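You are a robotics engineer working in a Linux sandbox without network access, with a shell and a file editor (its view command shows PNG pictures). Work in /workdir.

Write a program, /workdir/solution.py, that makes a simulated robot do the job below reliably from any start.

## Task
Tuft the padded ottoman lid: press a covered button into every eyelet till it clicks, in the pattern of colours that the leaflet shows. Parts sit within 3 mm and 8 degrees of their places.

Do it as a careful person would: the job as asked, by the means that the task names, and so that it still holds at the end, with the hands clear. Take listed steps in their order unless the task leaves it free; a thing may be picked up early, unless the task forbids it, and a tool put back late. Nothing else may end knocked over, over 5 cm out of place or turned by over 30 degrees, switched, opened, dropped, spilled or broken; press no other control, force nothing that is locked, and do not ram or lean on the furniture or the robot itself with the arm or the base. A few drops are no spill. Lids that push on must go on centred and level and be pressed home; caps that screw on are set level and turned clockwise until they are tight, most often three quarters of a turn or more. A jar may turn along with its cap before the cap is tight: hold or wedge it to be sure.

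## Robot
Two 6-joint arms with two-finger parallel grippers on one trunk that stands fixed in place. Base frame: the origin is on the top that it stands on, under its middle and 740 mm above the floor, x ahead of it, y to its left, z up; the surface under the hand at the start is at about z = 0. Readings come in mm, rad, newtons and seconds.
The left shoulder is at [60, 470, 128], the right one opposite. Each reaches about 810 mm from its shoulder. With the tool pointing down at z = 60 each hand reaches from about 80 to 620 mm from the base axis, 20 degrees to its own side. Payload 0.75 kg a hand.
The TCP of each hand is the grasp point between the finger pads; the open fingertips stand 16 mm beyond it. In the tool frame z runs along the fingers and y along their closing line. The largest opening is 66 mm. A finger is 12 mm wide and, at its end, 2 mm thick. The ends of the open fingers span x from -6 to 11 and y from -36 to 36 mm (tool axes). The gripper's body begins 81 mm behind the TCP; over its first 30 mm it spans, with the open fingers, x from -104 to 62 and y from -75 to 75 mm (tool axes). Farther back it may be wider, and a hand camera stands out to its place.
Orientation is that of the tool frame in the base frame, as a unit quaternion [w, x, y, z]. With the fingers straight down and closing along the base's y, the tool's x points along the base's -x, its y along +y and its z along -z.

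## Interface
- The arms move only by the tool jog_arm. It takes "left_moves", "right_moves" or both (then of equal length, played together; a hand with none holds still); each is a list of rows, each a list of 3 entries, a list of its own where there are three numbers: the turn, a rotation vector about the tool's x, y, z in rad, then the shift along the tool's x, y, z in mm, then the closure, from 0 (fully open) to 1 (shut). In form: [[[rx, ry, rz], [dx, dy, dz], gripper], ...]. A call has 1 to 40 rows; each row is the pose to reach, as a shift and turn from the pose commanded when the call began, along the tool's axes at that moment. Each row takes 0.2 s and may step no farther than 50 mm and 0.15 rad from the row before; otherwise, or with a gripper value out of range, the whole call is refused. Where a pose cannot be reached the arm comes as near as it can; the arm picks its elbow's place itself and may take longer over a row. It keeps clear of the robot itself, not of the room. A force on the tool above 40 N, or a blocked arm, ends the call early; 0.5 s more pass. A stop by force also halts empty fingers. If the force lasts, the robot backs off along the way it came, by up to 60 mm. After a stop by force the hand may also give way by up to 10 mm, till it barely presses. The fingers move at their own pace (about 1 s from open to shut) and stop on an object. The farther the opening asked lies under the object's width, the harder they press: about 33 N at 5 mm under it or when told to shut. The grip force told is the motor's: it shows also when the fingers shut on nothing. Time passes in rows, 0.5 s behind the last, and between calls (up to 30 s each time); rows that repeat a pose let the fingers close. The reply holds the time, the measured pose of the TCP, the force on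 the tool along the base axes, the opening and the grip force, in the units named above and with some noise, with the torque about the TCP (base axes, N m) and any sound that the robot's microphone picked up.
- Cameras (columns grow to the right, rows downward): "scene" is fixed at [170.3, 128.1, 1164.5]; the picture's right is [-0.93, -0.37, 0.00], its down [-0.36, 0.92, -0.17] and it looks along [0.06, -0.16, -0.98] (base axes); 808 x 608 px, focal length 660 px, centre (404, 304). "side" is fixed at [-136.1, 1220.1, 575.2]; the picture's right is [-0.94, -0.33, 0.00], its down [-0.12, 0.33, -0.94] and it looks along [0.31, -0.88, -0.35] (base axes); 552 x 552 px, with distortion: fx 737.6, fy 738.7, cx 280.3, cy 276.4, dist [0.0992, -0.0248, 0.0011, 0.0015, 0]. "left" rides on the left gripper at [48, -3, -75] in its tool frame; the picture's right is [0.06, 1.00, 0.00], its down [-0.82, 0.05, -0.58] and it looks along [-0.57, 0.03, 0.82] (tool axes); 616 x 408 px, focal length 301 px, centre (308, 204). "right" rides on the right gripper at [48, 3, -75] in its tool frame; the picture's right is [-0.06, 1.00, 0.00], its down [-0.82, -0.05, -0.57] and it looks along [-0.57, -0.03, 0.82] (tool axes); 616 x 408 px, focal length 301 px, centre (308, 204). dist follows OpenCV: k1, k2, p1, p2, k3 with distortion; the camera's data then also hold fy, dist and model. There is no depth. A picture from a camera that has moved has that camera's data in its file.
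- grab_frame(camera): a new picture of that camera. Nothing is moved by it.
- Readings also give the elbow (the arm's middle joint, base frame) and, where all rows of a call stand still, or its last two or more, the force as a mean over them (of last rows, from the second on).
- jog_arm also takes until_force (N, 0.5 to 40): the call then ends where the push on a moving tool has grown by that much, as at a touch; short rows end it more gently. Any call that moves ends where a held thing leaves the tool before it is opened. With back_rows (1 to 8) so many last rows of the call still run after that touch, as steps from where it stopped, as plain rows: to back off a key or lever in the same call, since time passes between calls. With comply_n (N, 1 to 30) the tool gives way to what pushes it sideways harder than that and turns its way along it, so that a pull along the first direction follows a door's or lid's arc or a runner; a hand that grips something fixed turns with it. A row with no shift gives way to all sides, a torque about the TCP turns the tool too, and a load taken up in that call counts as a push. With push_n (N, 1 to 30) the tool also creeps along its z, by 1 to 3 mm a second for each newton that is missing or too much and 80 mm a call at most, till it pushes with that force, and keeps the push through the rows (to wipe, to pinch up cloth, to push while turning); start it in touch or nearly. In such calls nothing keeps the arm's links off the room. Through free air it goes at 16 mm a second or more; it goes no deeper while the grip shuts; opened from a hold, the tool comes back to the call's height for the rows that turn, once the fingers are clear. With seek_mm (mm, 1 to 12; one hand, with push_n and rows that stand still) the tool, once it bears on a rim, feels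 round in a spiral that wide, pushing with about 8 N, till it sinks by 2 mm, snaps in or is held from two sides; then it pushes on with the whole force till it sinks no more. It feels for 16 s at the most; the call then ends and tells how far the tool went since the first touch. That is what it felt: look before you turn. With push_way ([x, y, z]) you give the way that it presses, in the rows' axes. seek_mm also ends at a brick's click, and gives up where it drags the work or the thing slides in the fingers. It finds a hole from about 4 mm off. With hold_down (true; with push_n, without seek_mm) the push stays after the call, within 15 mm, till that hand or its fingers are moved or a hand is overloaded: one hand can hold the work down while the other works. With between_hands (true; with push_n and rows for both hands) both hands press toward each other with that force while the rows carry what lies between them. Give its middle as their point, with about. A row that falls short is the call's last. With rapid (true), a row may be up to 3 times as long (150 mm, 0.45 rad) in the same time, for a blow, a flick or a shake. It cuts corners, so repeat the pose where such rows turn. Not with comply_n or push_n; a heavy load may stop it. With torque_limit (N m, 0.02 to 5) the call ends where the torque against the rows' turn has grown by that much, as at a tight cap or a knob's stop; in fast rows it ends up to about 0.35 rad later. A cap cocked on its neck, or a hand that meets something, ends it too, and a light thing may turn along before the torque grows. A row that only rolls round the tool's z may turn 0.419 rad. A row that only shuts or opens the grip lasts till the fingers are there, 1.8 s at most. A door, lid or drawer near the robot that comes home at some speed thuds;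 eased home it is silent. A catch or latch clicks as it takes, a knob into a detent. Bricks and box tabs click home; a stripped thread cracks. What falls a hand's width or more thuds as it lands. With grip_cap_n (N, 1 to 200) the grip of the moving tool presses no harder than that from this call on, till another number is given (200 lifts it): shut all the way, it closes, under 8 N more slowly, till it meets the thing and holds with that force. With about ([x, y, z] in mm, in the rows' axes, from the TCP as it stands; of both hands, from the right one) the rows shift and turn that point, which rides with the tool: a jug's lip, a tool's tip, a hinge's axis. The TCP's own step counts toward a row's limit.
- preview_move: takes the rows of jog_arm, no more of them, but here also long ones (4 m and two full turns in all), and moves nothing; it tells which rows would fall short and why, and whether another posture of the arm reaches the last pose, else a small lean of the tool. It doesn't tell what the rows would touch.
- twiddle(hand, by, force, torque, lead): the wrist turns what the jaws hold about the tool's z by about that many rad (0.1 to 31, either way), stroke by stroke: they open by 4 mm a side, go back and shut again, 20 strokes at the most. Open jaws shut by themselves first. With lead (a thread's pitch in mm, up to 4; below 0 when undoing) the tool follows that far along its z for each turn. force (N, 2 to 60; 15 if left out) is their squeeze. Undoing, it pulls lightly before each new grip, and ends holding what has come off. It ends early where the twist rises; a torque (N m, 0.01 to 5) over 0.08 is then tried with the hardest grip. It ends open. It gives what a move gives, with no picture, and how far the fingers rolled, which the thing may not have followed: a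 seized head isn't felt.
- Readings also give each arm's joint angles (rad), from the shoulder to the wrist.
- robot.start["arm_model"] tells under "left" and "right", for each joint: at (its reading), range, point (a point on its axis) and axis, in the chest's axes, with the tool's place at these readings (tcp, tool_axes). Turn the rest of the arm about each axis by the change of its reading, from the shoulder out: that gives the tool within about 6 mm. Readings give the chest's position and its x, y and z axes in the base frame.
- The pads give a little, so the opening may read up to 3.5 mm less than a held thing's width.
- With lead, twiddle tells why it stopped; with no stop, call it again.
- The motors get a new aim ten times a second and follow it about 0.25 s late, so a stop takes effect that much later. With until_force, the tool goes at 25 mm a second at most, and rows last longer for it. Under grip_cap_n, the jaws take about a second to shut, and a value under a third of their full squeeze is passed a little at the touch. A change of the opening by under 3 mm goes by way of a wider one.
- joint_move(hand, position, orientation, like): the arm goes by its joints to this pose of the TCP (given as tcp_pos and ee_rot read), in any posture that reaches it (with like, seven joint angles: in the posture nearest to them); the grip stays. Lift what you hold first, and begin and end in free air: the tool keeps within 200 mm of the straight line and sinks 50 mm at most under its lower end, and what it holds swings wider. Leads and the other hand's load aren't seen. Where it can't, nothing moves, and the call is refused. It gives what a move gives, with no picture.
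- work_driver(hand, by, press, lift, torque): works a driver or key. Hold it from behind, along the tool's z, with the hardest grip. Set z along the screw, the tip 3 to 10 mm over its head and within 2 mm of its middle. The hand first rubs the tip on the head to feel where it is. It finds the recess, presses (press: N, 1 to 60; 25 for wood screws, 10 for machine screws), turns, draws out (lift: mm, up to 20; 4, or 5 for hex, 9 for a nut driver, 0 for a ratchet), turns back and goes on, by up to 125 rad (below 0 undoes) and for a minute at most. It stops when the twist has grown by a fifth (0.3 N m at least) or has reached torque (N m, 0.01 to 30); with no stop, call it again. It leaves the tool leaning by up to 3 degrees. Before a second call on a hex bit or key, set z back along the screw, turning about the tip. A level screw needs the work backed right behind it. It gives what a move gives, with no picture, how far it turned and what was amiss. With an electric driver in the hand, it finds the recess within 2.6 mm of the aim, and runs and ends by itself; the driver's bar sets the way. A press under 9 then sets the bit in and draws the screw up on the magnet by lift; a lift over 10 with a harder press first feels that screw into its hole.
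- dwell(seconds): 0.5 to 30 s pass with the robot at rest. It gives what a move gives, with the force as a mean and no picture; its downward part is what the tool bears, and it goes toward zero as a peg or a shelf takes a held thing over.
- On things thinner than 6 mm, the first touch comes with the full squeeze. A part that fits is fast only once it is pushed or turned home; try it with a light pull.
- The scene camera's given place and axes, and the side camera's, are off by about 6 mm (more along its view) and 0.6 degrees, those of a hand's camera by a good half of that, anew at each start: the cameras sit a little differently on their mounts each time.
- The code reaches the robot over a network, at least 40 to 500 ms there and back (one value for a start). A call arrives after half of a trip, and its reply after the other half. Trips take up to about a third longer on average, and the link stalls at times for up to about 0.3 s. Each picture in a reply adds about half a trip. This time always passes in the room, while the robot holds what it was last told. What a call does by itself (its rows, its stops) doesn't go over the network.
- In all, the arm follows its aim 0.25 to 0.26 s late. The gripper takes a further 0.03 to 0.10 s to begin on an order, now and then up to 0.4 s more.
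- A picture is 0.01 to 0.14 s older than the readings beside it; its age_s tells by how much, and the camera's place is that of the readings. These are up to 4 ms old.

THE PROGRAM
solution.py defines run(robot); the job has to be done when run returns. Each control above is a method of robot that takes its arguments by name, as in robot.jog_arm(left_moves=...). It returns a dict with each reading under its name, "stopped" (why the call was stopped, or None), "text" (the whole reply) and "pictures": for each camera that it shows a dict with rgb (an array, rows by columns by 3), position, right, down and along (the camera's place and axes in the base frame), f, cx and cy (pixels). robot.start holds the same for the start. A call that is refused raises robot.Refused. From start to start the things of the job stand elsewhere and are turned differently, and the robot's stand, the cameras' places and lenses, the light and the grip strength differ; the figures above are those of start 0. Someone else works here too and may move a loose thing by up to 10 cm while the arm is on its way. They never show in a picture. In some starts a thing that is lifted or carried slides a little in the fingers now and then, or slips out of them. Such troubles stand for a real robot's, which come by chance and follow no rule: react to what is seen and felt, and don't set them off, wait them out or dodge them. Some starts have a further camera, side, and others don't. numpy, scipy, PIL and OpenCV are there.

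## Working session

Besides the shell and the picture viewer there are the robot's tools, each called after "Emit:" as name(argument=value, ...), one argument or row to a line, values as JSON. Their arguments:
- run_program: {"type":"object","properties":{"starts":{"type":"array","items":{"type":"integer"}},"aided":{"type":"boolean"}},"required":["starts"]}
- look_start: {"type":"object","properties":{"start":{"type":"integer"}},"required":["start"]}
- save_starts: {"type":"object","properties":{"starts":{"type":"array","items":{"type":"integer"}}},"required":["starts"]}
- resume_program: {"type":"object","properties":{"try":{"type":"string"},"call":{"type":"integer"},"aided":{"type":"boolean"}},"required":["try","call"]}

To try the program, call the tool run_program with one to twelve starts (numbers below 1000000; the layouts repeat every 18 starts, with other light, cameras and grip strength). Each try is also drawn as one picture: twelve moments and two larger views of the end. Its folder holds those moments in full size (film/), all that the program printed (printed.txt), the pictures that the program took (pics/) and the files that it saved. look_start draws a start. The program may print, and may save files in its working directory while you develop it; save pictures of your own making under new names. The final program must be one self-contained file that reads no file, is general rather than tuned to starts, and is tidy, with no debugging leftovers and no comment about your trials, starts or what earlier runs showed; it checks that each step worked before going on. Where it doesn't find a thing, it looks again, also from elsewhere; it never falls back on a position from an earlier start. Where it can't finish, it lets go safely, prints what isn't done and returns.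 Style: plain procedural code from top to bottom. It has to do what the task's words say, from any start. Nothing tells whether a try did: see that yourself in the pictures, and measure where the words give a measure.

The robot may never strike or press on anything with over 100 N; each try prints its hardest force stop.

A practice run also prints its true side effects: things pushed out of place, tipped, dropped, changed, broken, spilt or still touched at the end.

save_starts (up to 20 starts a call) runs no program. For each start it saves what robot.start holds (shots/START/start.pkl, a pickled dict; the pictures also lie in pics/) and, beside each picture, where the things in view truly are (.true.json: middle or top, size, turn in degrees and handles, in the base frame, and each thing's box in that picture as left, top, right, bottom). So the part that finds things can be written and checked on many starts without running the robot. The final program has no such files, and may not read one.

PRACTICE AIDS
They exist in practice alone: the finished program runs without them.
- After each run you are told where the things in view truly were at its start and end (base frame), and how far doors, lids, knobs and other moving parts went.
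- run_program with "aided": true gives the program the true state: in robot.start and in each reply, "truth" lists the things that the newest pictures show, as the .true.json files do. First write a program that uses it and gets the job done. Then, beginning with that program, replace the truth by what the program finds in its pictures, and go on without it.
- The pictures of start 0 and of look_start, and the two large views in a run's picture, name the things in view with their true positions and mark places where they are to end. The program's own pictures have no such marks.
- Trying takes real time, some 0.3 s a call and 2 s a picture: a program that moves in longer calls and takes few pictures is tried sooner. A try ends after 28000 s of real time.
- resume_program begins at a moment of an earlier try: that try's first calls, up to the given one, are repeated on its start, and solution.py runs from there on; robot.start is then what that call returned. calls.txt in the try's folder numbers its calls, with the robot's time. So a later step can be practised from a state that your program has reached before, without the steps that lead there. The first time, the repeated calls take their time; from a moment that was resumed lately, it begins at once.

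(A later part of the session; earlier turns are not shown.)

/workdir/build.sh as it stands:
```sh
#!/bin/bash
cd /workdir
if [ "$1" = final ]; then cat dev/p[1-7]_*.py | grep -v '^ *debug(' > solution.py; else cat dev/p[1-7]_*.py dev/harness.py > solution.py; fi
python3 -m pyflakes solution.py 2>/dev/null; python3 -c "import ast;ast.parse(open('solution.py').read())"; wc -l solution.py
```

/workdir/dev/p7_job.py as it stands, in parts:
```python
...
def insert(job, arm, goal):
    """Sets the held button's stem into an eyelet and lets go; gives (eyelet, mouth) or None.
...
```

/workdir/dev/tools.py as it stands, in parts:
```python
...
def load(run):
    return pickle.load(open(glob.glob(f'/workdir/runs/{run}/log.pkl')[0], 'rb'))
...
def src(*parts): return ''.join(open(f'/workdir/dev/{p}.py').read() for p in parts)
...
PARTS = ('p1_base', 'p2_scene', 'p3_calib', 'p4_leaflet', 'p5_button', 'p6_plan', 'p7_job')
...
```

Emit:
run_program(
  starts=[2016,2017,2018,2019,2020,2021,2022,2023,2024,2025,2026,2027],
)

```text
start 2016: the program ran to its end; ended at 1310 s after 615 calls; force stops 0; side effects: none; picture: runs/020_start2016/film.png
truly, at the start (base frame, mm): padded ottoman lid middle [345.0, 0.0, 25.0], turned -90.0 degrees; covered button middle [458.0, 324.0, 20.0], turned 129.0 degrees; covered button middle [110.0, -63.0, 15.0], turned 82.0 degrees; covered button middle [173.0, 191.0, 15.0], turned -50.0 degrees; covered button middle [265.0, 231.0, 13.0], turned -12.0 degrees; covered button middle [495.0, -251.0, 16.0], turned -127.0 degrees; covered button middle [537.0, 257.0, 15.0], turned -40.0 degrees; covered button middle [247.0, 390.0, 15.0], turned -150.0 degrees; covered button middle [130.0, -248.0, 15.0], turned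 120.0 degrees; covered button middle [185.0, -436.0, 15.0], turned 69.0 degrees; covered button middle [441.0, 435.0, 15.0], turned -166.0 degrees; covered button middle [499.0, -406.0, 15.0], turned -172.0 degrees; covered button middle [183.0, -245.0, 15.0], turned -64.0 degrees; covered button middle [180.0, 330.0, 15.0], turned -116.0 degrees; button block middle [345.0, -305.0, 11.0], turned -90.0 degrees; leaflet middle [599.0, -72.0, 133.0], turned -89.0 degrees
truly, at the end (base frame, mm): padded ottoman lid middle [345.0, 0.0, 25.0], turned -90.0 degrees; covered button middle [345.0, 0.0, 39.0], turned 83.0 degrees; covered button middle [405.0, -120.0, 39.0], turned 23.0 degrees; covered button middle [345.0, 160.0, 39.0], turned -18.0 degrees; covered button middle [345.0, -80.0, 39.0], turned 91.0 degrees; covered button middle [345.0, -160.0, 39.0], turned -2.0 degrees; covered button middle [405.0, 120.0, 39.0], turned -61.0 degrees; covered button middle [345.0, 80.0, 39.0], turned -179.0 degrees; covered button middle [405.0, 40.0, 39.0], turned 85.0 degrees; covered button middle [285.0, 40.0, 39.0], turned -54.0 degrees; covered button middle [405.0, -40.0, 39.0], turned 156.0 degrees; covered button middle [285.0, -40.0, 39.0], turned -107.0 degrees; covered button middle [285.0, -120.0, 39.0], turned -80.0 degrees; covered button middle [285.0, 120.0, 39.0], turned -73.0 degrees; painted drawer middle [290.0, 700.0, 85.0], turned -90.0 degrees; corner block middle [160.0, -700.0, 18.0], turned -180.0 degrees
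Done: every button has clicked into its eyelet.

start 2017: the program ran to its end; ended at 765 s after 391 calls; force stops 0; side effects: none; picture: runs/020_start2017/film.png
truly, at the start (base frame, mm): padded ottoman lid middle [332.0, -62.0, 25.0], turned -90.0 degrees; covered button middle [134.0, 299.0, 15.0], turned 30.0 degrees; covered button middle [47.0, -149.0, 15.0], turned -9.0 degrees; covered button middle [378.0, 189.0, 15.0], turned -92.0 degrees; covered button middle [210.0, 347.0, 15.0], turned 71.0 degrees; covered button middle [134.0, -299.0, 15.0], turned -104.0 degrees; covered button middle [519.0, 280.0, 15.0], turned 10.0 degrees; covered button middle [358.0, 380.0, 15.0], turned -19.0 degrees; covered button middle [154.0, -383.0, 15.0], turned 76.0 degrees; covered button middle [200.0, -463.0, 15.0], turned -73.0 degrees; covered button middle [280.0, 379.0, 15.0], turned 157.0 degrees; covered button middle [214.0, -344.0, 15.0], turned -103.0 degrees; covered button middle [355.0, -466.0, 15.0], turned -18.0 degrees; covered button middle [165.0, 223.0, 15.0], turned -3.0 degrees; button block middle [345.0, -355.0, 11.0], turned -90.0 degrees; button block middle [345.0, 255.0, 11.0], turned -90.0 degrees
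truly, at the end (base frame, mm): padded ottoman lid middle [332.0, -62.0, 25.0], turned -90.0 degrees; covered button middle [332.0, -62.0, 39.0], turned -18.0 degrees; covered button middle [271.0, -182.0, 39.0], turned -54.0 degrees; covered button middle [332.0, 98.0, 39.0], turned -133.0 degrees; covered button middle [332.0, 18.0, 39.0], turned 12.0 degrees; covered button middle [331.0, -222.0, 39.0], turned -165.0 degrees; covered button middle [331.0, -142.0, 39.0], turned -7.0 degrees; covered button middle [392.0, 58.0, 39.0], turned -31.0 degrees; covered button middle [392.0, -22.0, 39.0], turned -104.0 degrees; covered button middle [271.0, -102.0, 39.0], turned -106.0 degrees; covered button middle [272.0, -22.0, 39.0], turned 133.0 degrees; covered button middle [391.0, -102.0, 39.0], turned -178.0 degrees; covered button middle [391.0, -182.0, 39.0], turned 11.0 degrees; covered button middle [272.0, 58.0, 39.0], turned 9.0 degrees; painted drawer middle [291.0, 650.0, 85.0], turned -90.0 degrees; corner block middle [160.0, -750.0, 18.0], turned 180.0 degrees
Done: every button has clicked into its eyelet.

start 2018: the program ran to its end; ended at 1032 s after 454 calls; force stops 0; side effects: none; picture: runs/020_start2018/film.png
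truly, at the start (base frame, mm): padded ottoman lid middle [345.0, 0.0, 25.0], turned -90.0 degrees; covered button middle [132.0, 246.0, 15.0], turned -7.0 degrees; covered button middle [170.0, -397.0, 15.0], turned 102.0 degrees; covered button middle [438.0, 425.0, 15.0], turned -25.0 degrees; covered button middle [498.0, 182.0, 10.0], turned -56.0 degrees; covered button middle [503.0, -369.0, 15.0], turned -30.0 degrees; covered button middle [97.0, 312.0, 15.0], turned -165.0 degrees; covered button middle [147.0, 112.0, 15.0], turned -10.0 degrees; covered button middle [489.0, -37.0, 15.0], turned -169.0 degrees; covered button middle [183.0, -168.0, 15.0], turned -26.0 degrees; covered button middle [149.0, 196.0, 15.0], turned 19.0 degrees; covered button middle [396.0, -415.0, 15.0], turned -137.0 degrees; covered button middle [140.0, -243.0, 15.0], turned -39.0 degrees; covered button middle [194.0, 340.0, 15.0], turned 39.0 degrees; button block middle [387.0, 304.0, 11.0], turned -87.0 degrees; button block middle [345.0, -305.0, 11.0], turned -90.0 degrees
truly, at the end (base frame, mm): padded ottoman lid middle [345.0, 0.0, 25.0], turned -90.0 degrees; covered button middle [345.0, 160.0, 39.0], turned 10.0 degrees; covered button middle [405.0, -120.0, 39.0], turned -55.0 degrees; covered button middle [345.0, 0.0, 39.0], turned -61.0 degrees; covered button middle [345.0, -80.0, 39.0], turned -174.0 degrees; covered button middle [345.0, -160.0, 39.0], turned 5.0 degrees; covered button middle [405.0, 120.0, 39.0], turned 77.0 degrees; covered button middle [345.0, 80.0, 39.0], turned -23.0 degrees; covered button middle [405.0, 40.0, 39.0], turned -115.0 degrees; covered button middle [405.0, -40.0, 39.0], turned 1.0 degrees; covered button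 middle [285.0, 40.0, 39.0], turned 5.0 degrees; covered button middle [285.0, -40.0, 39.0], turned -62.0 degrees; covered button middle [285.0, -120.0, 39.0], turned -61.0 degrees; covered button middle [285.0, 120.0, 39.0], turned -25.0 degrees; painted drawer middle [290.0, 700.0, 85.0], turned -90.0 degrees; corner block middle [160.0, -700.0, 18.0], turned 180.0 degrees
Done: every button has clicked into its eyelet.

start 2019: the program ran to its end; ended at 754 s after 375 calls; force stops 0; side effects: none; picture: runs/020_start2019/film.png
truly, at the start (base frame, mm): padded ottoman lid middle [386.0, 23.0, 25.0], turned -90.0 degrees; covered button middle [171.0, 6.0, 15.0], turned 92.0 degrees; covered button middle [226.0, -173.0, 15.0], turned 86.0 degrees; covered button middle [239.0, 13.0, 15.0], turned 0.0 degrees; covered button middle [609.0, 276.0, 15.0], turned -38.0 degrees; covered button middle [110.0, -334.0, 15.0], turned 15.0 degrees; covered button middle [529.0, 319.0, 15.0], turned 16.0 degrees; covered button middle [214.0, 190.0, 15.0], turned -52.0 degrees; covered button middle [261.0, -234.0, 21.0], turned -140.0 degrees; covered button middle [124.0, -279.0, 10.0], turned 66.0 degrees; covered button middle [524.0, 279.0, 10.0], turned -143.0 degrees; covered button middle [308.0, -411.0, 15.0], turned 95.0 degrees; covered button middle [467.0, -329.0, 15.0], turned -96.0 degrees; covered button middle [136.0, 293.0, 15.0], turned 131.0 degrees; button block middle [335.0, 309.0, 11.0], turned -88.0 degrees; button block middle [320.0, -283.0, 11.0], turned -86.0 degrees
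truly, at the end (base frame, mm): padded ottoman lid middle [386.0, 23.0, 25.0], turned -90.0 degrees; covered button middle [386.0, 23.0, 39.0], turned 68.0 degrees; covered button middle [325.0, -96.0, 39.0], turned 93.0 degrees; covered button middle [387.0, 183.0, 39.0], turned 24.0 degrees; covered button middle [385.0, -57.0, 39.0], turned -67.0 degrees; covered button middle [384.0, -137.0, 39.0], turned -105.0 degrees; covered button middle [447.0, 143.0, 39.0], turned -22.0 degrees; covered button middle [327.0, 144.0, 39.0], turned -54.0 degrees; covered button middle [325.0, -16.0, 39.0], turned -64.0 degrees; covered button middle [445.0, -17.0, 39.0], turned 97.0 degrees; covered button middle [446.0, 63.0, 39.0], turned -32.0 degrees; covered button middle [326.0, 64.0, 39.0], turned 165.0 degrees; covered button middle [445.0, -97.0, 39.0], turned -64.0 degrees; covered button middle [386.0, 103.0, 39.0], turned -166.0 degrees; painted drawer middle [290.0, 700.0, 85.0], turned -90.0 degrees; corner block middle [160.0, -700.0, 18.0], turned -180.0 degrees
Done: every button has clicked into its eyelet.

start 2020: the program ran to its end; ended at 2109 s after 972 calls; force stops 0; side effects: none; picture: runs/020_start2020/film.png
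truly, at the start (base frame, mm): padded ottoman lid middle [359.0, -6.0, 25.0], turned -92.0 degrees; covered button middle [209.0, 417.0, 15.0], turned 140.0 degrees; covered button middle [123.0, -142.0, 15.0], turned 4.0 degrees; covered button middle [359.0, 395.0, 15.0], turned 123.0 degrees; covered button middle [465.0, 400.0, 15.0], turned -123.0 degrees; covered button middle [347.0, -431.0, 15.0], turned 124.0 degrees; covered button middle [272.0, 402.0, 15.0], turned 27.0 degrees; covered button middle [117.0, 270.0, 15.0], turned -145.0 degrees; covered button middle [191.0, -170.0, 15.0], turned 135.0 degrees; covered button middle [136.0, -218.0, 15.0], turned -126.0 degrees; covered button middle [125.0, 85.0, 15.0], turned 22.0 degrees; covered button middle [292.0, -445.0, 15.0], turned -49.0 degrees; covered button middle [185.0, 27.0, 15.0], turned -170.0 degrees; covered button middle [530.0, 259.0, 15.0], turned 98.0 degrees; button block middle [345.0, 305.0, 11.0], turned -90.0 degrees; thumb nut middle [330.0, 480.0, 8.0], turned 90.0 degrees
truly, at the end (base frame, mm): padded ottoman lid middle [359.0, -6.0, 25.0], turned -92.0 degrees; covered button middle [359.0, -6.0, 39.0], turned -149.0 degrees; covered button middle [123.0, -142.0, 15.0], turned 4.0 degrees; covered button middle [364.0, 154.0, 39.0], turned -128.0 degrees; covered button middle [303.0, 116.0, 39.0], turned 139.0 degrees; covered button middle [354.0, -166.0, 39.0], turned -15.0 degrees; covered button middle [356.0, -86.0, 39.0], turned -36.0 degrees; covered button middle [361.0, 74.0, 39.0], turned -73.0 degrees; covered button middle [300.0, 36.0, 39.0], turned 168.0 degrees; covered button middle [297.0, -44.0, 39.0], turned 21.0 degrees; covered button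 middle [420.0, 32.0, 39.0], turned -7.0 degrees; covered button middle [417.0, -48.0, 39.0], turned 113.0 degrees; covered button middle [295.0, -124.0, 39.0], turned 152.0 degrees; covered button middle [422.0, 112.0, 39.0], turned 73.0 degrees; painted drawer middle [290.0, 700.0, 85.0], turned -90.0 degrees; corner block middle [160.0, -700.0, 18.0], turned -180.0 degrees
Not done: no button is pressed home for white at eyelet 10.

start 2021: the program ran to its end; ended at 831 s after 413 calls; force stops 0; side effects: none; picture: runs/020_start2021/film.png
truly, at the start (base frame, mm): padded ottoman lid middle [345.0, 0.0, 25.0], turned -90.0 degrees; covered button middle [191.0, 368.0, 15.0], turned -106.0 degrees; covered button middle [393.0, -416.0, 15.0], turned 11.0 degrees; covered button middle [373.0, 398.0, 15.0], turned 159.0 degrees; covered button middle [561.0, 277.0, 15.0], turned -39.0 degrees; covered button middle [283.0, -405.0, 15.0], turned 145.0 degrees; covered button middle [399.0, 242.0, 15.0], turned -85.0 degrees; covered button middle [510.0, 301.0, 15.0], turned 21.0 degrees; covered button middle [99.0, -173.0, 15.0], turned 82.0 degrees; covered button middle [182.0, -277.0, 15.0], turned 30.0 degrees; covered button middle [166.0, 250.0, 15.0], turned -174.0 degrees; covered button middle [202.0, -408.0, 15.0], turned 122.0 degrees; covered button middle [110.0, -80.0, 15.0], turned 67.0 degrees; covered button middle [303.0, 420.0, 15.0], turned 28.0 degrees; button block middle [345.0, 305.0, 11.0], turned -90.0 degrees; thumb nut middle [330.0, 480.0, 8.0], turned 90.0 degrees
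truly, at the end (base frame, mm): padded ottoman lid middle [345.0, 0.0, 25.0], turned -90.0 degrees; covered button middle [345.0, 0.0, 39.0], turned -169.0 degrees; covered button middle [405.0, -120.0, 39.0], turned 68.0 degrees; covered button middle [345.0, 160.0, 39.0], turned 147.0 degrees; covered button middle [345.0, 80.0, 39.0], turned -63.0 degrees; covered button middle [345.0, -160.0, 39.0], turned 164.0 degrees; covered button middle [405.0, 120.0, 39.0], turned -76.0 degrees; covered button middle [285.0, -120.0, 39.0], turned -80.0 degrees; covered button middle [405.0, -40.0, 39.0], turned 114.0 degrees; covered button middle [405.0, 40.0, 39.0], turned 0.0 degrees; covered button middle [285.0, 40.0, 39.0], turned 168.0 degrees; covered button middle [285.0, -40.0, 39.0], turned 70.0 degrees; covered button middle [345.0, -80.0, 39.0], turned 99.0 degrees; covered button middle [285.0, 120.0, 39.0], turned -34.0 degrees; painted drawer middle [290.0, 700.0, 85.0], turned -90.0 degrees; corner block middle [160.0, -700.0, 18.0], turned 180.0 degrees
Done: every button has clicked into its eyelet.

start 2022: the program ran to its end; ended at 946 s after 410 calls; force stops 0; side effects: none; picture: runs/020_start2022/film.png
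truly, at the start (base frame, mm): padded ottoman lid middle [372.0, -4.0, 25.0], turned -87.0 degrees; covered button middle [157.0, 316.0, 15.0], turned -8.0 degrees; covered button middle [136.0, -199.0, 15.0], turned -102.0 degrees; covered button middle [192.0, 206.0, 15.0], turned 18.0 degrees; covered button middle [355.0, 374.0, 13.0], turned -180.0 degrees; covered button middle [183.0, 2.0, 15.0], turned -151.0 degrees; covered button middle [484.0, 259.0, 15.0], turned 94.0 degrees; covered button middle [568.0, 294.0, 15.0], turned -164.0 degrees; covered button middle [483.0, -345.0, 15.0], turned 100.0 degrees; covered button middle [161.0, -309.0, 15.0], turned -12.0 degrees; covered button middle [192.0, 103.0, 15.0], turned -84.0 degrees; covered button middle [496.0, -262.0, 15.0], turned -100.0 degrees; covered button middle [295.0, -475.0, 15.0], turned -127.0 degrees; covered button middle [193.0, 390.0, 15.0], turned 52.0 degrees; button block middle [345.0, -305.0, 11.0], turned -90.0 degrees; button block middle [328.0, 297.0, 11.0], turned -88.0 degrees
truly, at the end (base frame, mm): padded ottoman lid middle [372.0, -4.0, 25.0], turned -87.0 degrees; covered button middle [372.0, -4.0, 39.0], turned 66.0 degrees; covered button middle [376.0, -84.0, 39.0], turned -142.0 degrees; covered button middle [364.0, 156.0, 39.0], turned 16.0 degrees; covered button middle [438.0, -121.0, 39.0], turned 90.0 degrees; covered button middle [380.0, -163.0, 39.0], turned 180.0 degrees; covered button middle [426.0, 119.0, 39.0], turned 83.0 degrees; covered button middle [368.0, 76.0, 39.0], turned 167.0 degrees; covered button middle [430.0, 39.0, 39.0], turned 148.0 degrees; covered button middle [314.0, -47.0, 39.0], turned -66.0 degrees; covered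 button middle [310.0, 33.0, 39.0], turned -98.0 degrees; covered button middle [434.0, -41.0, 39.0], turned -71.0 degrees; covered button middle [318.0, -126.0, 39.0], turned -57.0 degrees; covered button middle [306.0, 113.0, 39.0], turned -60.0 degrees; leaflet middle [626.0, -22.0, 133.0], turned -89.0 degrees; button block middle [345.0, -305.0, 11.0], turned -90.0 degrees
Not done: no button is pressed home for white at eyelet 1, blue at eyelet 2, blue at eyelet 3, white at eyelet 4, white at eyelet 8, red at eyelet 9, blue at eyelet 11, blue at eyelet 12.

start 2023: the program ran to its end; ended at 887 s after 408 calls; force stops 0; side effects: none; picture: runs/020_start2023/film.png
truly, at the start (base frame, mm): padded ottoman lid middle [347.0, -2.0, 25.0], turned -90.0 degrees; covered button middle [447.0, 239.0, 15.0], turned -93.0 degrees; covered button middle [298.0, -252.0, 21.0], turned 11.0 degrees; covered button middle [432.0, 430.0, 15.0], turned -158.0 degrees; covered button middle [598.0, 283.0, 15.0], turned 54.0 degrees; covered button middle [211.0, -413.0, 15.0], turned -85.0 degrees; covered button middle [152.0, 358.0, 15.0], turned 35.0 degrees; covered button middle [126.0, 236.0, 15.0], turned -62.0 degrees; covered button middle [534.0, -290.0, 13.0], turned -98.0 degrees; covered button middle [186.0, -343.0, 15.0], turned -104.0 degrees; covered button middle [474.0, 379.0, 15.0], turned 101.0 degrees; covered button middle [479.0, -389.0, 15.0], turned -20.0 degrees; covered button middle [149.0, -59.0, 15.0], turned 143.0 degrees; covered button middle [208.0, 353.0, 15.0], turned 146.0 degrees; button block middle [345.0, 305.0, 11.0], turned -90.0 degrees; leaflet middle [611.0, 5.0, 133.0], turned -96.0 degrees
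truly, at the end (base frame, mm): padded ottoman lid middle [347.0, -2.0, 25.0], turned -90.0 degrees; covered button middle [347.0, -2.0, 39.0], turned -111.0 degrees; covered button middle [407.0, -122.0, 39.0], turned 70.0 degrees; covered button middle [347.0, 158.0, 39.0], turned 171.0 degrees; covered button middle [407.0, 118.0, 39.0], turned 23.0 degrees; covered button middle [347.0, -162.0, 39.0], turned -128.0 degrees; covered button middle [347.0, 78.0, 39.0], turned 107.0 degrees; covered button middle [287.0, -122.0, 39.0], turned -89.0 degrees; covered button middle [407.0, 38.0, 39.0], turned 152.0 degrees; covered button middle [287.0, -42.0, 39.0], turned -163.0 degrees; covered button middle [287.0, 38.0, 39.0], turned 35.0 degrees; covered button middle [407.0, -42.0, 39.0], turned -4.0 degrees; covered button middle [347.0, -82.0, 39.0], turned 137.0 degrees; covered button middle [287.0, 118.0, 39.0], turned -167.0 degrees; painted drawer middle [290.0, 700.0, 85.0], turned -90.0 degrees; corner block middle [160.0, -700.0, 18.0], turned 180.0 degrees
Done: every button has clicked into its eyelet.

start 2024: the program ran to its end; ended at 767 s after 392 calls; force stops 0; side effects: none; picture: runs/020_start2024/film.png
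truly, at the start (base frame, mm): padded ottoman lid middle [349.0, 12.0, 25.0], turned -91.0 degrees; covered button middle [299.0, 427.0, 15.0], turned 171.0 degrees; covered button middle [200.0, -397.0, 15.0], turned 128.0 degrees; covered button middle [243.0, 413.0, 15.0], turned -172.0 degrees; covered button middle [116.0, 259.0, 15.0], turned -175.0 degrees; covered button middle [364.0, -403.0, 15.0], turned 132.0 degrees; covered button middle [496.0, 378.0, 15.0], turned -80.0 degrees; covered button middle [512.0, 296.0, 15.0], turned 93.0 degrees; covered button middle [146.0, -299.0, 15.0], turned -70.0 degrees; covered button middle [485.0, -236.0, 15.0], turned -81.0 degrees; covered button middle [419.0, 421.0, 15.0], turned 143.0 degrees; covered button middle [271.0, -426.0, 13.0], turned 2.0 degrees; covered button middle [530.0, -356.0, 15.0], turned -86.0 degrees; covered button middle [144.0, 198.0, 15.0], turned -10.0 degrees; button block middle [345.0, 305.0, 11.0], turned -90.0 degrees; button block middle [345.0, -305.0, 11.0], turned -90.0 degrees
truly, at the end (base frame, mm): padded ottoman lid middle [349.0, 12.0, 25.0], turned -91.0 degrees; covered button middle [349.0, 12.0, 39.0], turned 108.0 degrees; covered button middle [287.0, -107.0, 39.0], turned -118.0 degrees; covered button middle [352.0, 172.0, 39.0], turned 117.0 degrees; covered button middle [291.0, 133.0, 39.0], turned -144.0 degrees; covered button middle [346.0, -148.0, 39.0], turned 143.0 degrees; covered button middle [411.0, 131.0, 39.0], turned -113.0 degrees; covered button middle [350.0, 92.0, 39.0], turned 66.0 degrees; covered button middle [408.0, -29.0, 39.0], turned -18.0 degrees; covered button middle [288.0, -27.0, 39.0], turned -57.0 degrees; covered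 button middle [290.0, 53.0, 39.0], turned 111.0 degrees; covered button middle [410.0, 51.0, 39.0], turned -40.0 degrees; covered button middle [407.0, -109.0, 39.0], turned -33.0 degrees; covered button middle [347.0, -68.0, 39.0], turned 24.0 degrees; painted drawer middle [290.0, 700.0, 85.0], turned -90.0 degrees; corner block middle [160.0, -700.0, 18.0], turned -180.0 degrees
Done: every button has clicked into its eyelet.

start 2025: the program ran to its end; ended at 745 s after 371 calls; force stops 0; side effects: none; picture: runs/020_start2025/film.png
truly, at the start (base frame, mm): padded ottoman lid middle [278.0, -27.0, 25.0], turned 91.0 degrees; covered button middle [328.0, 222.0, 15.0], turned -112.0 degrees; covered button middle [96.0, -272.0, 15.0], turned 130.0 degrees; covered button middle [481.0, 392.0, 15.0], turned 37.0 degrees; covered button middle [495.0, 325.0, 15.0], turned -43.0 degrees; covered button middle [451.0, -52.0, 15.0], turned -114.0 degrees; covered button middle [187.0, 268.0, 15.0], turned 55.0 degrees; covered button middle [158.0, 377.0, 15.0], turned -24.0 degrees; covered button middle [243.0, -433.0, 15.0], turned -31.0 degrees; covered button middle [467.0, -171.0, 15.0], turned -38.0 degrees; covered button middle [443.0, 182.0, 15.0], turned -138.0 degrees; covered button middle [409.0, -390.0, 15.0], turned 100.0 degrees; covered button middle [317.0, -333.0, 21.0], turned -147.0 degrees; covered button middle [610.0, 164.0, 15.0], turned 117.0 degrees; button block middle [345.0, 305.0, 11.0], turned -90.0 degrees; button block middle [345.0, -305.0, 11.0], turned -90.0 degrees
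truly, at the end (base frame, mm): padded ottoman lid middle [278.0, -27.0, 25.0], turned 91.0 degrees; covered button middle [276.0, 133.0, 39.0], turned -122.0 degrees; covered button middle [220.0, -148.0, 39.0], turned 94.0 degrees; covered button middle [278.0, -27.0, 39.0], turned -10.0 degrees; covered button middle [337.0, 94.0, 39.0], turned -83.0 degrees; covered button middle [280.0, -187.0, 39.0], turned -123.0 degrees; covered button middle [217.0, 92.0, 39.0], turned 64.0 degrees; covered button middle [277.0, 53.0, 39.0], turned 22.0 degrees; covered button middle [219.0, -68.0, 39.0], turned -28.0 degrees; covered button middle [338.0, 14.0, 39.0], turned -18.0 degrees; covered button middle [218.0, 12.0, 39.0], turned -168.0 degrees; covered button middle [339.0, -66.0, 39.0], turned 122.0 degrees; covered button middle [340.0, -146.0, 39.0], turned -112.0 degrees; covered button middle [279.0, -107.0, 39.0], turned 72.0 degrees; painted drawer middle [290.0, 700.0, 85.0], turned -90.0 degrees; corner block middle [160.0, -700.0, 18.0], turned -180.0 degrees
Done: every button has clicked into its eyelet.

start 2026: the program ran to its end; ended at 946 s after 449 calls; force stops 0; side effects: none; picture: runs/020_start2026/film.png
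truly, at the start (base frame, mm): padded ottoman lid middle [345.0, 0.0, 25.0], turned -90.0 degrees; covered button middle [176.0, 98.0, 15.0], turned 54.0 degrees; covered button middle [181.0, -52.0, 15.0], turned -52.0 degrees; covered button middle [567.0, 316.0, 15.0], turned 53.0 degrees; covered button middle [233.0, 322.0, 20.0], turned -176.0 degrees; covered button middle [458.0, -421.0, 15.0], turned -165.0 degrees; covered button middle [168.0, 188.0, 15.0], turned -132.0 degrees; covered button middle [409.0, 245.0, 10.0], turned -4.0 degrees; covered button middle [491.0, -137.0, 15.0], turned -168.0 degrees; covered button middle [104.0, -60.0, 15.0], turned -10.0 degrees; covered button middle [456.0, 391.0, 15.0], turned -42.0 degrees; covered button middle [390.0, -410.0, 15.0], turned -179.0 degrees; covered button middle [130.0, -335.0, 21.0], turned 30.0 degrees; covered button middle [362.0, 435.0, 10.0], turned -145.0 degrees; button block middle [345.0, 305.0, 11.0], turned -90.0 degrees; button block middle [252.0, -340.0, 11.0], turned -117.0 degrees
truly, at the end (base frame, mm): padded ottoman lid middle [345.0, 0.0, 25.0], turned -90.0 degrees; covered button middle [345.0, 0.0, 39.0], turned 38.0 degrees; covered button middle [345.0, 80.0, 39.0], turned -23.0 degrees; covered button middle [345.0, 160.0, 39.0], turned 17.0 degrees; covered button middle [405.0, 120.0, 39.0], turned 175.0 degrees; covered button middle [345.0, -160.0, 39.0], turned -130.0 degrees; covered button middle [285.0, 120.0, 39.0], turned -115.0 degrees; covered button middle [285.0, -120.0, 39.0], turned -72.0 degrees; covered button middle [405.0, -40.0, 39.0], turned -178.0 degrees; covered button middle [285.0, -40.0, 39.0], turned -35.0 degrees; covered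 button middle [285.0, 40.0, 39.0], turned -73.0 degrees; covered button middle [405.0, 40.0, 39.0], turned -148.0 degrees; covered button middle [405.0, -120.0, 39.0], turned -115.0 degrees; covered button middle [345.0, -80.0, 39.0], turned -108.0 degrees; painted drawer middle [290.0, 700.0, 85.0], turned -90.0 degrees; corner block middle [160.0, -700.0, 18.0], turned 180.0 degrees
Done: every button has clicked into its eyelet.

start 2027: the program ran to its end; ended at 946 s after 397 calls; force stops 0; side effects: none; picture: runs/020_start2027/film.png
truly, at the start (base frame, mm): padded ottoman lid middle [343.0, -77.0, 25.0], turned -91.0 degrees; covered button middle [614.0, 163.0, 15.0], turned 94.0 degrees; covered button middle [495.0, -445.0, 15.0], turned 43.0 degrees; covered button middle [354.0, 329.0, 15.0], turned -5.0 degrees; covered button middle [118.0, -34.0, 15.0], turned -22.0 degrees; covered button middle [350.0, -501.0, 15.0], turned 68.0 degrees; covered button middle [502.0, 232.0, 15.0], turned 96.0 degrees; covered button middle [518.0, 143.0, 15.0], turned -27.0 degrees; covered button middle [84.0, -325.0, 15.0], turned -163.0 degrees; covered button middle [207.0, -331.0, 15.0], turned -91.0 degrees; covered button middle [108.0, 199.0, 15.0], turned -92.0 degrees; covered button middle [217.0, -514.0, 15.0], turned -59.0 degrees; covered button middle [282.0, -504.0, 15.0], turned -120.0 degrees; covered button middle [217.0, 309.0, 15.0], turned 141.0 degrees; button block middle [345.0, -405.0, 11.0], turned -90.0 degrees; button block middle [345.0, 205.0, 11.0], turned -90.0 degrees
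truly, at the end (base frame, mm): padded ottoman lid middle [344.0, -76.0, 25.0], turned -92.0 degrees; covered button middle [344.0, -76.0, 39.0], turned 51.0 degrees; covered button middle [401.0, -198.0, 39.0], turned 88.0 degrees; covered button middle [348.0, 84.0, 39.0], turned -64.0 degrees; covered button middle [342.0, -156.0, 39.0], turned -71.0 degrees; covered button middle [340.0, -236.0, 39.0], turned -72.0 degrees; covered button middle [287.0, 45.0, 39.0], turned 65.0 degrees; covered button middle [407.0, 42.0, 39.0], turned -38.0 degrees; covered button middle [283.0, -115.0, 39.0], turned -101.0 degrees; covered button middle [403.0, -118.0, 39.0], turned -63.0 degrees; covered button middle [285.0, -35.0, 39.0], turned -59.0 degrees; covered button middle [405.0, -38.0, 39.0], turned 91.0 degrees; covered button middle [281.0, -195.0, 39.0], turned -45.0 degrees; covered button middle [346.0, 4.0, 39.0], turned 106.0 degrees; painted drawer middle [296.0, 597.0, 85.0], turned -87.0 degrees; corner block middle [160.0, -800.0, 18.0], turned 180.0 degrees
Done: every button has clicked into its eyelet.
```

View /workdir/runs/020_start2020/film.png

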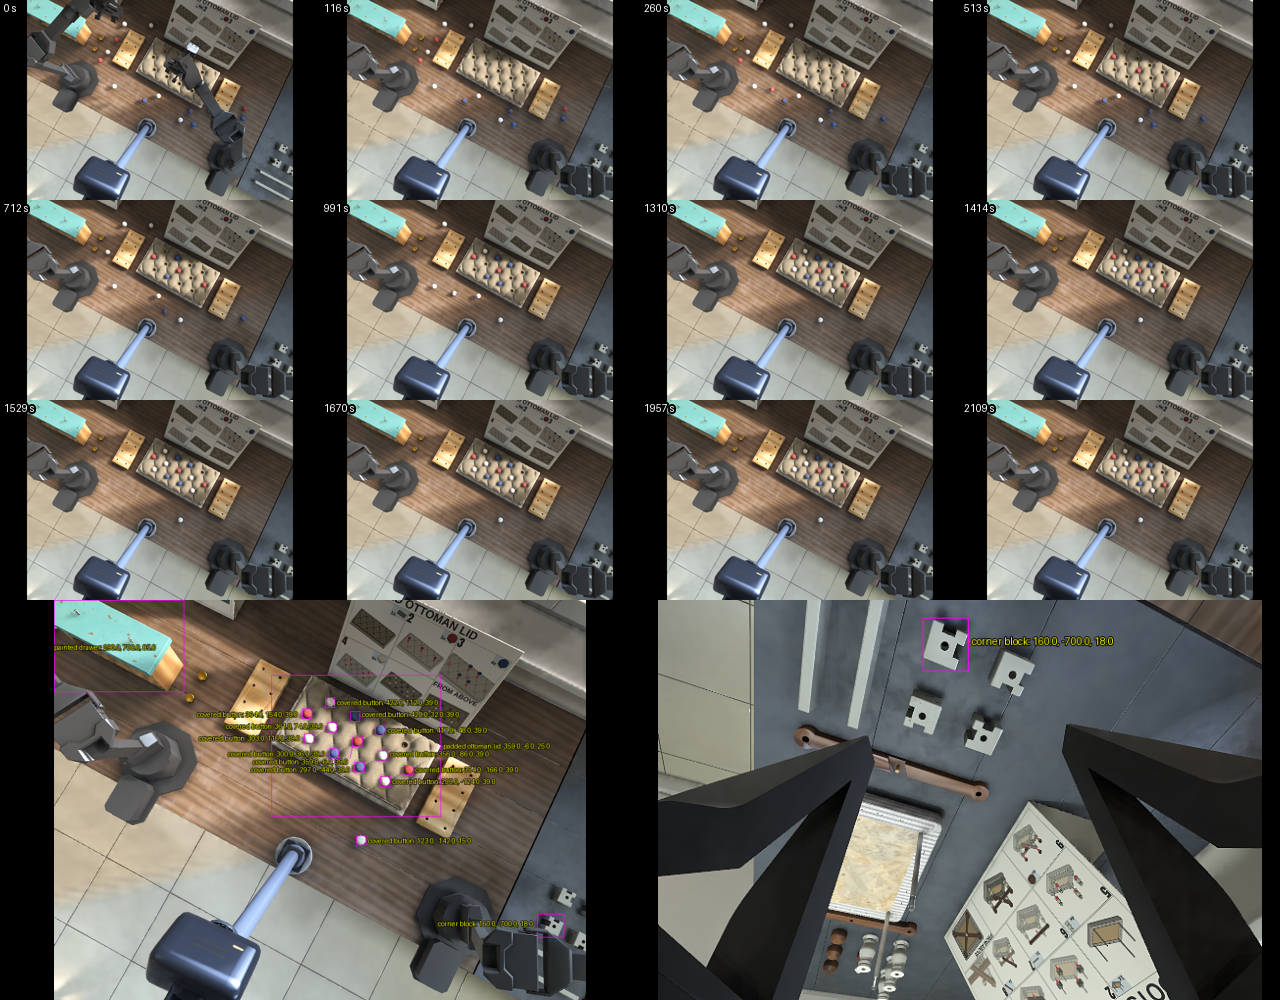

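```bash
cd /workdir; ls runs/020_start2020 runs/020_start2020/film; ls runs/020_start2020/pics | wc -l; ls runs/020_start2020/pics | tail -n 5; ls runs/020_start2022/pics | tail -n 4; tail -n 8 runs/020_start2022/calls.txt | cut -c1-200
```

```text
runs/020_start2020:
calls.txt
film
film.png
pics
printed.txt
solution.py

runs/020_start2020/film:
00_0s.png
01_116s.png
02_260s.png
03_513s.png
04_712s.png
05_991s.png
06_1310s.png
07_1414s.png
08_1529s.png
09_1670s.png
10_1957s.png
11_2109s.png
654
995_left.png
997_left.json
997_left.png
999_left.json
999_left.png
450_left.json
450_left.png
456_scene.json
456_scene.png
403 931.7 s jog_arm
404 933.5 s jog_arm
405 933.9 s grab_frame
406 935.9 s jog_arm
407 938.0 s jog_arm
408 940.8 s jog_arm
409 942.7 s jog_arm
410 945.2 s grab_frame
```

```bash
cd /workdir; export OMP_NUM_THREADS=1; ls runs/020_start2020/pics/*scene.png | wc -l; cat > tmp/t34.py <<'E'
import sys; sys.path.insert(0,'/workdir/dev')
from tools import *
exec(src(*PARTS))
def pic(f):
    j=json.load(open(f[:-4]+'.json')); j['rgb']=cv2.imread(f)[...,::-1]; return j
run=sys.argv[1]; F=sorted(glob.glob(f'runs/{run}/pics/*scene.png'),key=lambda f:int(f.split('/')[-1].split('_')[0]))
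print([int(f.split('/')[-1].split('_')[0]) for f in F])
print({k:v for k,v in pic(F[1]).items() if k!='rgb'})
E
python3 tmp/t34.py 020_start2020;  python3 tmp/t34.py 020_start2022 | head -1; ls runs/020_start2020/pics | sort -n | grep png | tail -n 75 | sed 's/.png//;s/_scene/S/;s/_left/l/;s/_right/r/' | tr '\n' ' '
```

```text
53
[0, 6, 54, 63, 87, 108, 130, 145, 167, 180, 210, 230, 245, 281, 312, 333, 347, 368, 382, 404, 422, 443, 460, 483, 502, 516, 535, 550, 570, 586, 610, 635, 663, 671, 678, 685, 694, 709, 724, 733, 740, 753, 767, 783, 799, 815, 836, 869, 906, 943, 953, 990, 1011]
{'position': [51.6, -44.9, 1138.7], 'right': [0.4765, -0.8792, 0.0], 'down': [-0.8725, -0.4729, -0.1226], 'along': [0.1078, 0.0584, -0.9925], 'f': 609.5, 'cx': 404.0, 'cy': 304.0, 'age_s': 0.05}
[0, 7, 58, 67, 97, 128, 155, 183, 210, 237, 262, 286, 310, 335, 362, 391, 410, 456]
824l 826l 830l 833l 836S 839l 841l 843l 845l 847l 849l 851l 856r 858r 863l 865l 869S 872l 874l 876l 878l 880l 882l 884l 889r 891r 893r 895r 898r 900r 903r 906S 909l 911l 913l 915l 917l 919l 921l 926r 928r 930r 932r 935r 937r 940r 943S 946l 948l 950l 953S 956l 958l 960l 962l 964l 966l 968l 973r 975r 977r 979r 982r 984r 987r 990S 993l 995l 997l 999l 1001l 1003l 1006l 1008l 1011S 
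```

View /workdir/runs/020_start2022/film.png

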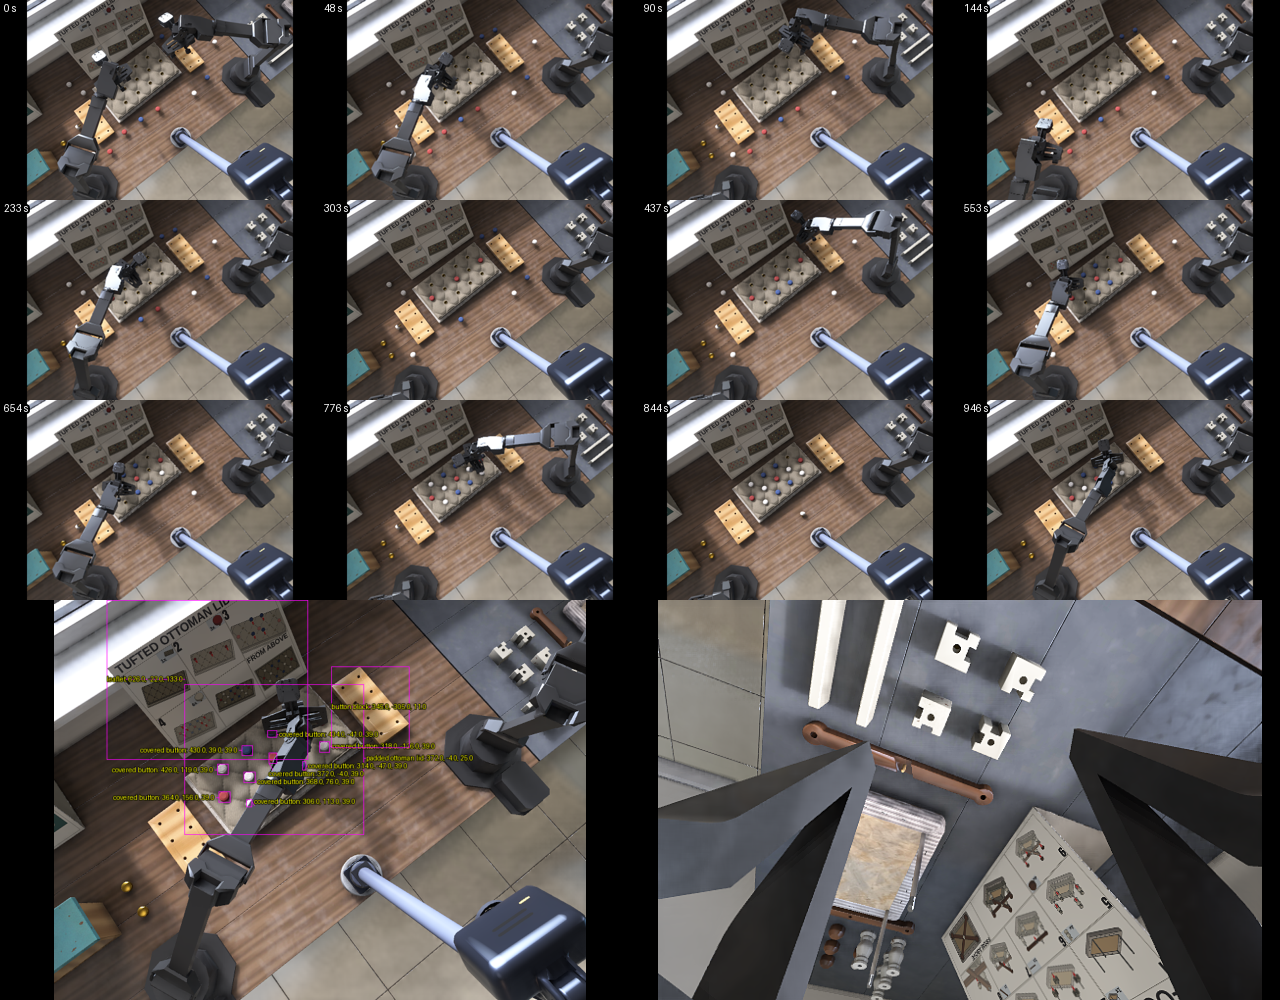

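```bash
cd /workdir; ./build.sh
```

```text
1795 solution.py
```

Emit:
run_program(
  starts=[2020,2022,2016],
  aided=true,
)

```text
start 2020: the program ran to its end; ended at 2335 s after 1058 calls; force stops 0; side effects: none; picture: runs/021_start2020/film.png
truly, at the start (base frame, mm): padded ottoman lid middle [359.0, -6.0, 25.0], turned -92.0 degrees; covered button middle [209.0, 417.0, 15.0], turned 140.0 degrees; covered button middle [123.0, -142.0, 15.0], turned 4.0 degrees; covered button middle [359.0, 395.0, 15.0], turned 123.0 degrees; covered button middle [465.0, 400.0, 15.0], turned -123.0 degrees; covered button middle [347.0, -431.0, 15.0], turned 124.0 degrees; covered button middle [272.0, 402.0, 15.0], turned 27.0 degrees; covered button middle [117.0, 270.0, 15.0], turned -145.0 degrees; covered button middle [191.0, -170.0, 15.0], turned 135.0 degrees; covered button middle [136.0, -218.0, 15.0], turned -126.0 degrees; covered button middle [125.0, 85.0, 15.0], turned 22.0 degrees; covered button middle [292.0, -445.0, 15.0], turned -49.0 degrees; covered button middle [185.0, 27.0, 15.0], turned -170.0 degrees; covered button middle [530.0, 259.0, 15.0], turned 98.0 degrees; button block middle [345.0, 305.0, 11.0], turned -90.0 degrees; thumb nut middle [330.0, 480.0, 8.0], turned 90.0 degrees
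truly, at the end (base frame, mm): padded ottoman lid middle [359.0, -7.0, 25.0], turned -92.0 degrees; covered button middle [359.0, -7.0, 39.0], turned -126.0 degrees; covered button middle [123.0, -142.0, 15.0], turned 4.0 degrees; covered button middle [364.0, 153.0, 39.0], turned 165.0 degrees; covered button middle [357.0, -87.0, 39.0], turned 160.0 degrees; covered button middle [354.0, -167.0, 39.0], turned -144.0 degrees; covered button middle [303.0, 115.0, 39.0], turned -48.0 degrees; covered button middle [362.0, 73.0, 39.0], turned -98.0 degrees; covered button middle [301.0, 35.0, 39.0], turned 165.0 degrees; covered button middle [418.0, -49.0, 39.0], turned -108.0 degrees; covered button middle [421.0, 31.0, 39.0], turned -4.0 degrees; covered button middle [298.0, -45.0, 39.0], turned 88.0 degrees; covered button middle [296.0, -125.0, 39.0], turned 153.0 degrees; covered button middle [423.0, 111.0, 39.0], turned 71.0 degrees; painted drawer middle [290.0, 700.0, 85.0], turned -90.0 degrees; corner block middle [160.0, -700.0, 18.0], turned -180.0 degrees
Not done: no button is pressed home for white at eyelet 10.
t 2335 real 4319 turns 43 fails ['  61  128 find_mouth None', '  63  131 find_mouth None', '  65  133 find_mouth None', '  71  148 find_mouth None', '  73  151 find_mouth None', '  73  151 hover None', '  94  193 find_mouth None', ' 119  235 find_mouth None', ' 121  238 find_mouth None', ' 123  240 find_mouth None', ' 129  257 find_mouth None', ' 131  259 find_mouth None']

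start 2022: the program ran to its end; ended at 952 s after 417 calls; force stops 0; side effects: none; picture: runs/021_start2022/film.png
truly, at the start (base frame, mm): padded ottoman lid middle [372.0, -4.0, 25.0], turned -87.0 degrees; covered button middle [157.0, 316.0, 15.0], turned -8.0 degrees; covered button middle [136.0, -199.0, 15.0], turned -102.0 degrees; covered button middle [192.0, 206.0, 15.0], turned 18.0 degrees; covered button middle [355.0, 374.0, 13.0], turned -180.0 degrees; covered button middle [183.0, 2.0, 15.0], turned -151.0 degrees; covered button middle [484.0, 259.0, 15.0], turned 94.0 degrees; covered button middle [568.0, 294.0, 15.0], turned -164.0 degrees; covered button middle [483.0, -345.0, 15.0], turned 100.0 degrees; covered button middle [161.0, -309.0, 15.0], turned -12.0 degrees; covered button middle [192.0, 103.0, 15.0], turned -84.0 degrees; covered button middle [496.0, -262.0, 15.0], turned -100.0 degrees; covered button middle [295.0, -475.0, 15.0], turned -127.0 degrees; covered button middle [193.0, 390.0, 15.0], turned 52.0 degrees; button block middle [345.0, -305.0, 11.0], turned -90.0 degrees; button block middle [328.0, 297.0, 11.0], turned -88.0 degrees
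truly, at the end (base frame, mm): padded ottoman lid middle [372.0, -4.0, 25.0], turned -87.0 degrees; covered button middle [372.0, -4.0, 39.0], turned 54.0 degrees; covered button middle [376.0, -84.0, 39.0], turned -104.0 degrees; covered button middle [364.0, 156.0, 39.0], turned 11.0 degrees; covered button middle [437.0, -121.0, 39.0], turned 59.0 degrees; covered button middle [380.0, -164.0, 39.0], turned 177.0 degrees; covered button middle [426.0, 119.0, 39.0], turned 83.0 degrees; covered button middle [368.0, 76.0, 39.0], turned 152.0 degrees; covered button middle [430.0, 39.0, 39.0], turned 148.0 degrees; covered button middle [314.0, -47.0, 39.0], turned -55.0 degrees; covered button middle [310.0, 33.0, 39.0], turned -98.0 degrees; covered button middle [434.0, -41.0, 39.0], turned -72.0 degrees; covered button middle [318.0, -126.0, 39.0], turned -49.0 degrees; covered button middle [306.0, 113.0, 39.0], turned -49.0 degrees; painted drawer middle [290.0, 700.0, 85.0], turned -90.0 degrees; corner block middle [160.0, -700.0, 18.0], turned -180.0 degrees
Done: every button has clicked into its eyelet.
t 951 real 1555 turns 15 fails [' 358  804 inspect False right white [ 44', ' 395  907 find_mouth None']

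start 2016: the program ran to its end; ended at 926 s after 462 calls; force stops 0; side effects: none; picture: runs/021_start2016/film.png
truly, at the start (base frame, mm): padded ottoman lid middle [345.0, 0.0, 25.0], turned -90.0 degrees; covered button middle [458.0, 324.0, 20.0], turned 129.0 degrees; covered button middle [110.0, -63.0, 15.0], turned 82.0 degrees; covered button middle [173.0, 191.0, 15.0], turned -50.0 degrees; covered button middle [265.0, 231.0, 13.0], turned -12.0 degrees; covered button middle [495.0, -251.0, 16.0], turned -127.0 degrees; covered button middle [537.0, 257.0, 15.0], turned -40.0 degrees; covered button middle [247.0, 390.0, 15.0], turned -150.0 degrees; covered button middle [130.0, -248.0, 15.0], turned 120.0 degrees; covered button middle [185.0, -436.0, 15.0], turned 69.0 degrees; covered button middle [441.0, 435.0, 15.0], turned -166.0 degrees; covered button middle [499.0, -406.0, 15.0], turned -172.0 degrees; covered button middle [183.0, -245.0, 15.0], turned -64.0 degrees; covered button middle [180.0, 330.0, 15.0], turned -116.0 degrees; button block middle [345.0, -305.0, 11.0], turned -90.0 degrees; leaflet middle [599.0, -72.0, 133.0], turned -89.0 degrees
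truly, at the end (base frame, mm): padded ottoman lid middle [345.0, 0.0, 25.0], turned -90.0 degrees; covered button middle [345.0, 160.0, 39.0], turned 146.0 degrees; covered button middle [405.0, -120.0, 39.0], turned 29.0 degrees; covered button middle [345.0, 0.0, 39.0], turned -29.0 degrees; covered button middle [345.0, -80.0, 39.0], turned 48.0 degrees; covered button middle [345.0, -160.0, 39.0], turned 8.0 degrees; covered button middle [405.0, 120.0, 39.0], turned -53.0 degrees; covered button middle [345.0, 80.0, 39.0], turned -139.0 degrees; covered button middle [285.0, -40.0, 39.0], turned 132.0 degrees; covered button middle [285.0, 40.0, 39.0], turned -62.0 degrees; covered button middle [405.0, 40.0, 39.0], turned 128.0 degrees; covered button middle [405.0, -40.0, 39.0], turned -141.0 degrees; covered button middle [285.0, -120.0, 39.0], turned -52.0 degrees; covered button middle [285.0, 120.0, 39.0], turned -63.0 degrees; painted drawer middle [290.0, 700.0, 85.0], turned -90.0 degrees; corner block middle [160.0, -700.0, 18.0], turned -180.0 degrees
Done: every button has clicked into its eyelet.
t 926 real 1558 turns 17 fails [' 347  687 find_mouth None']
```

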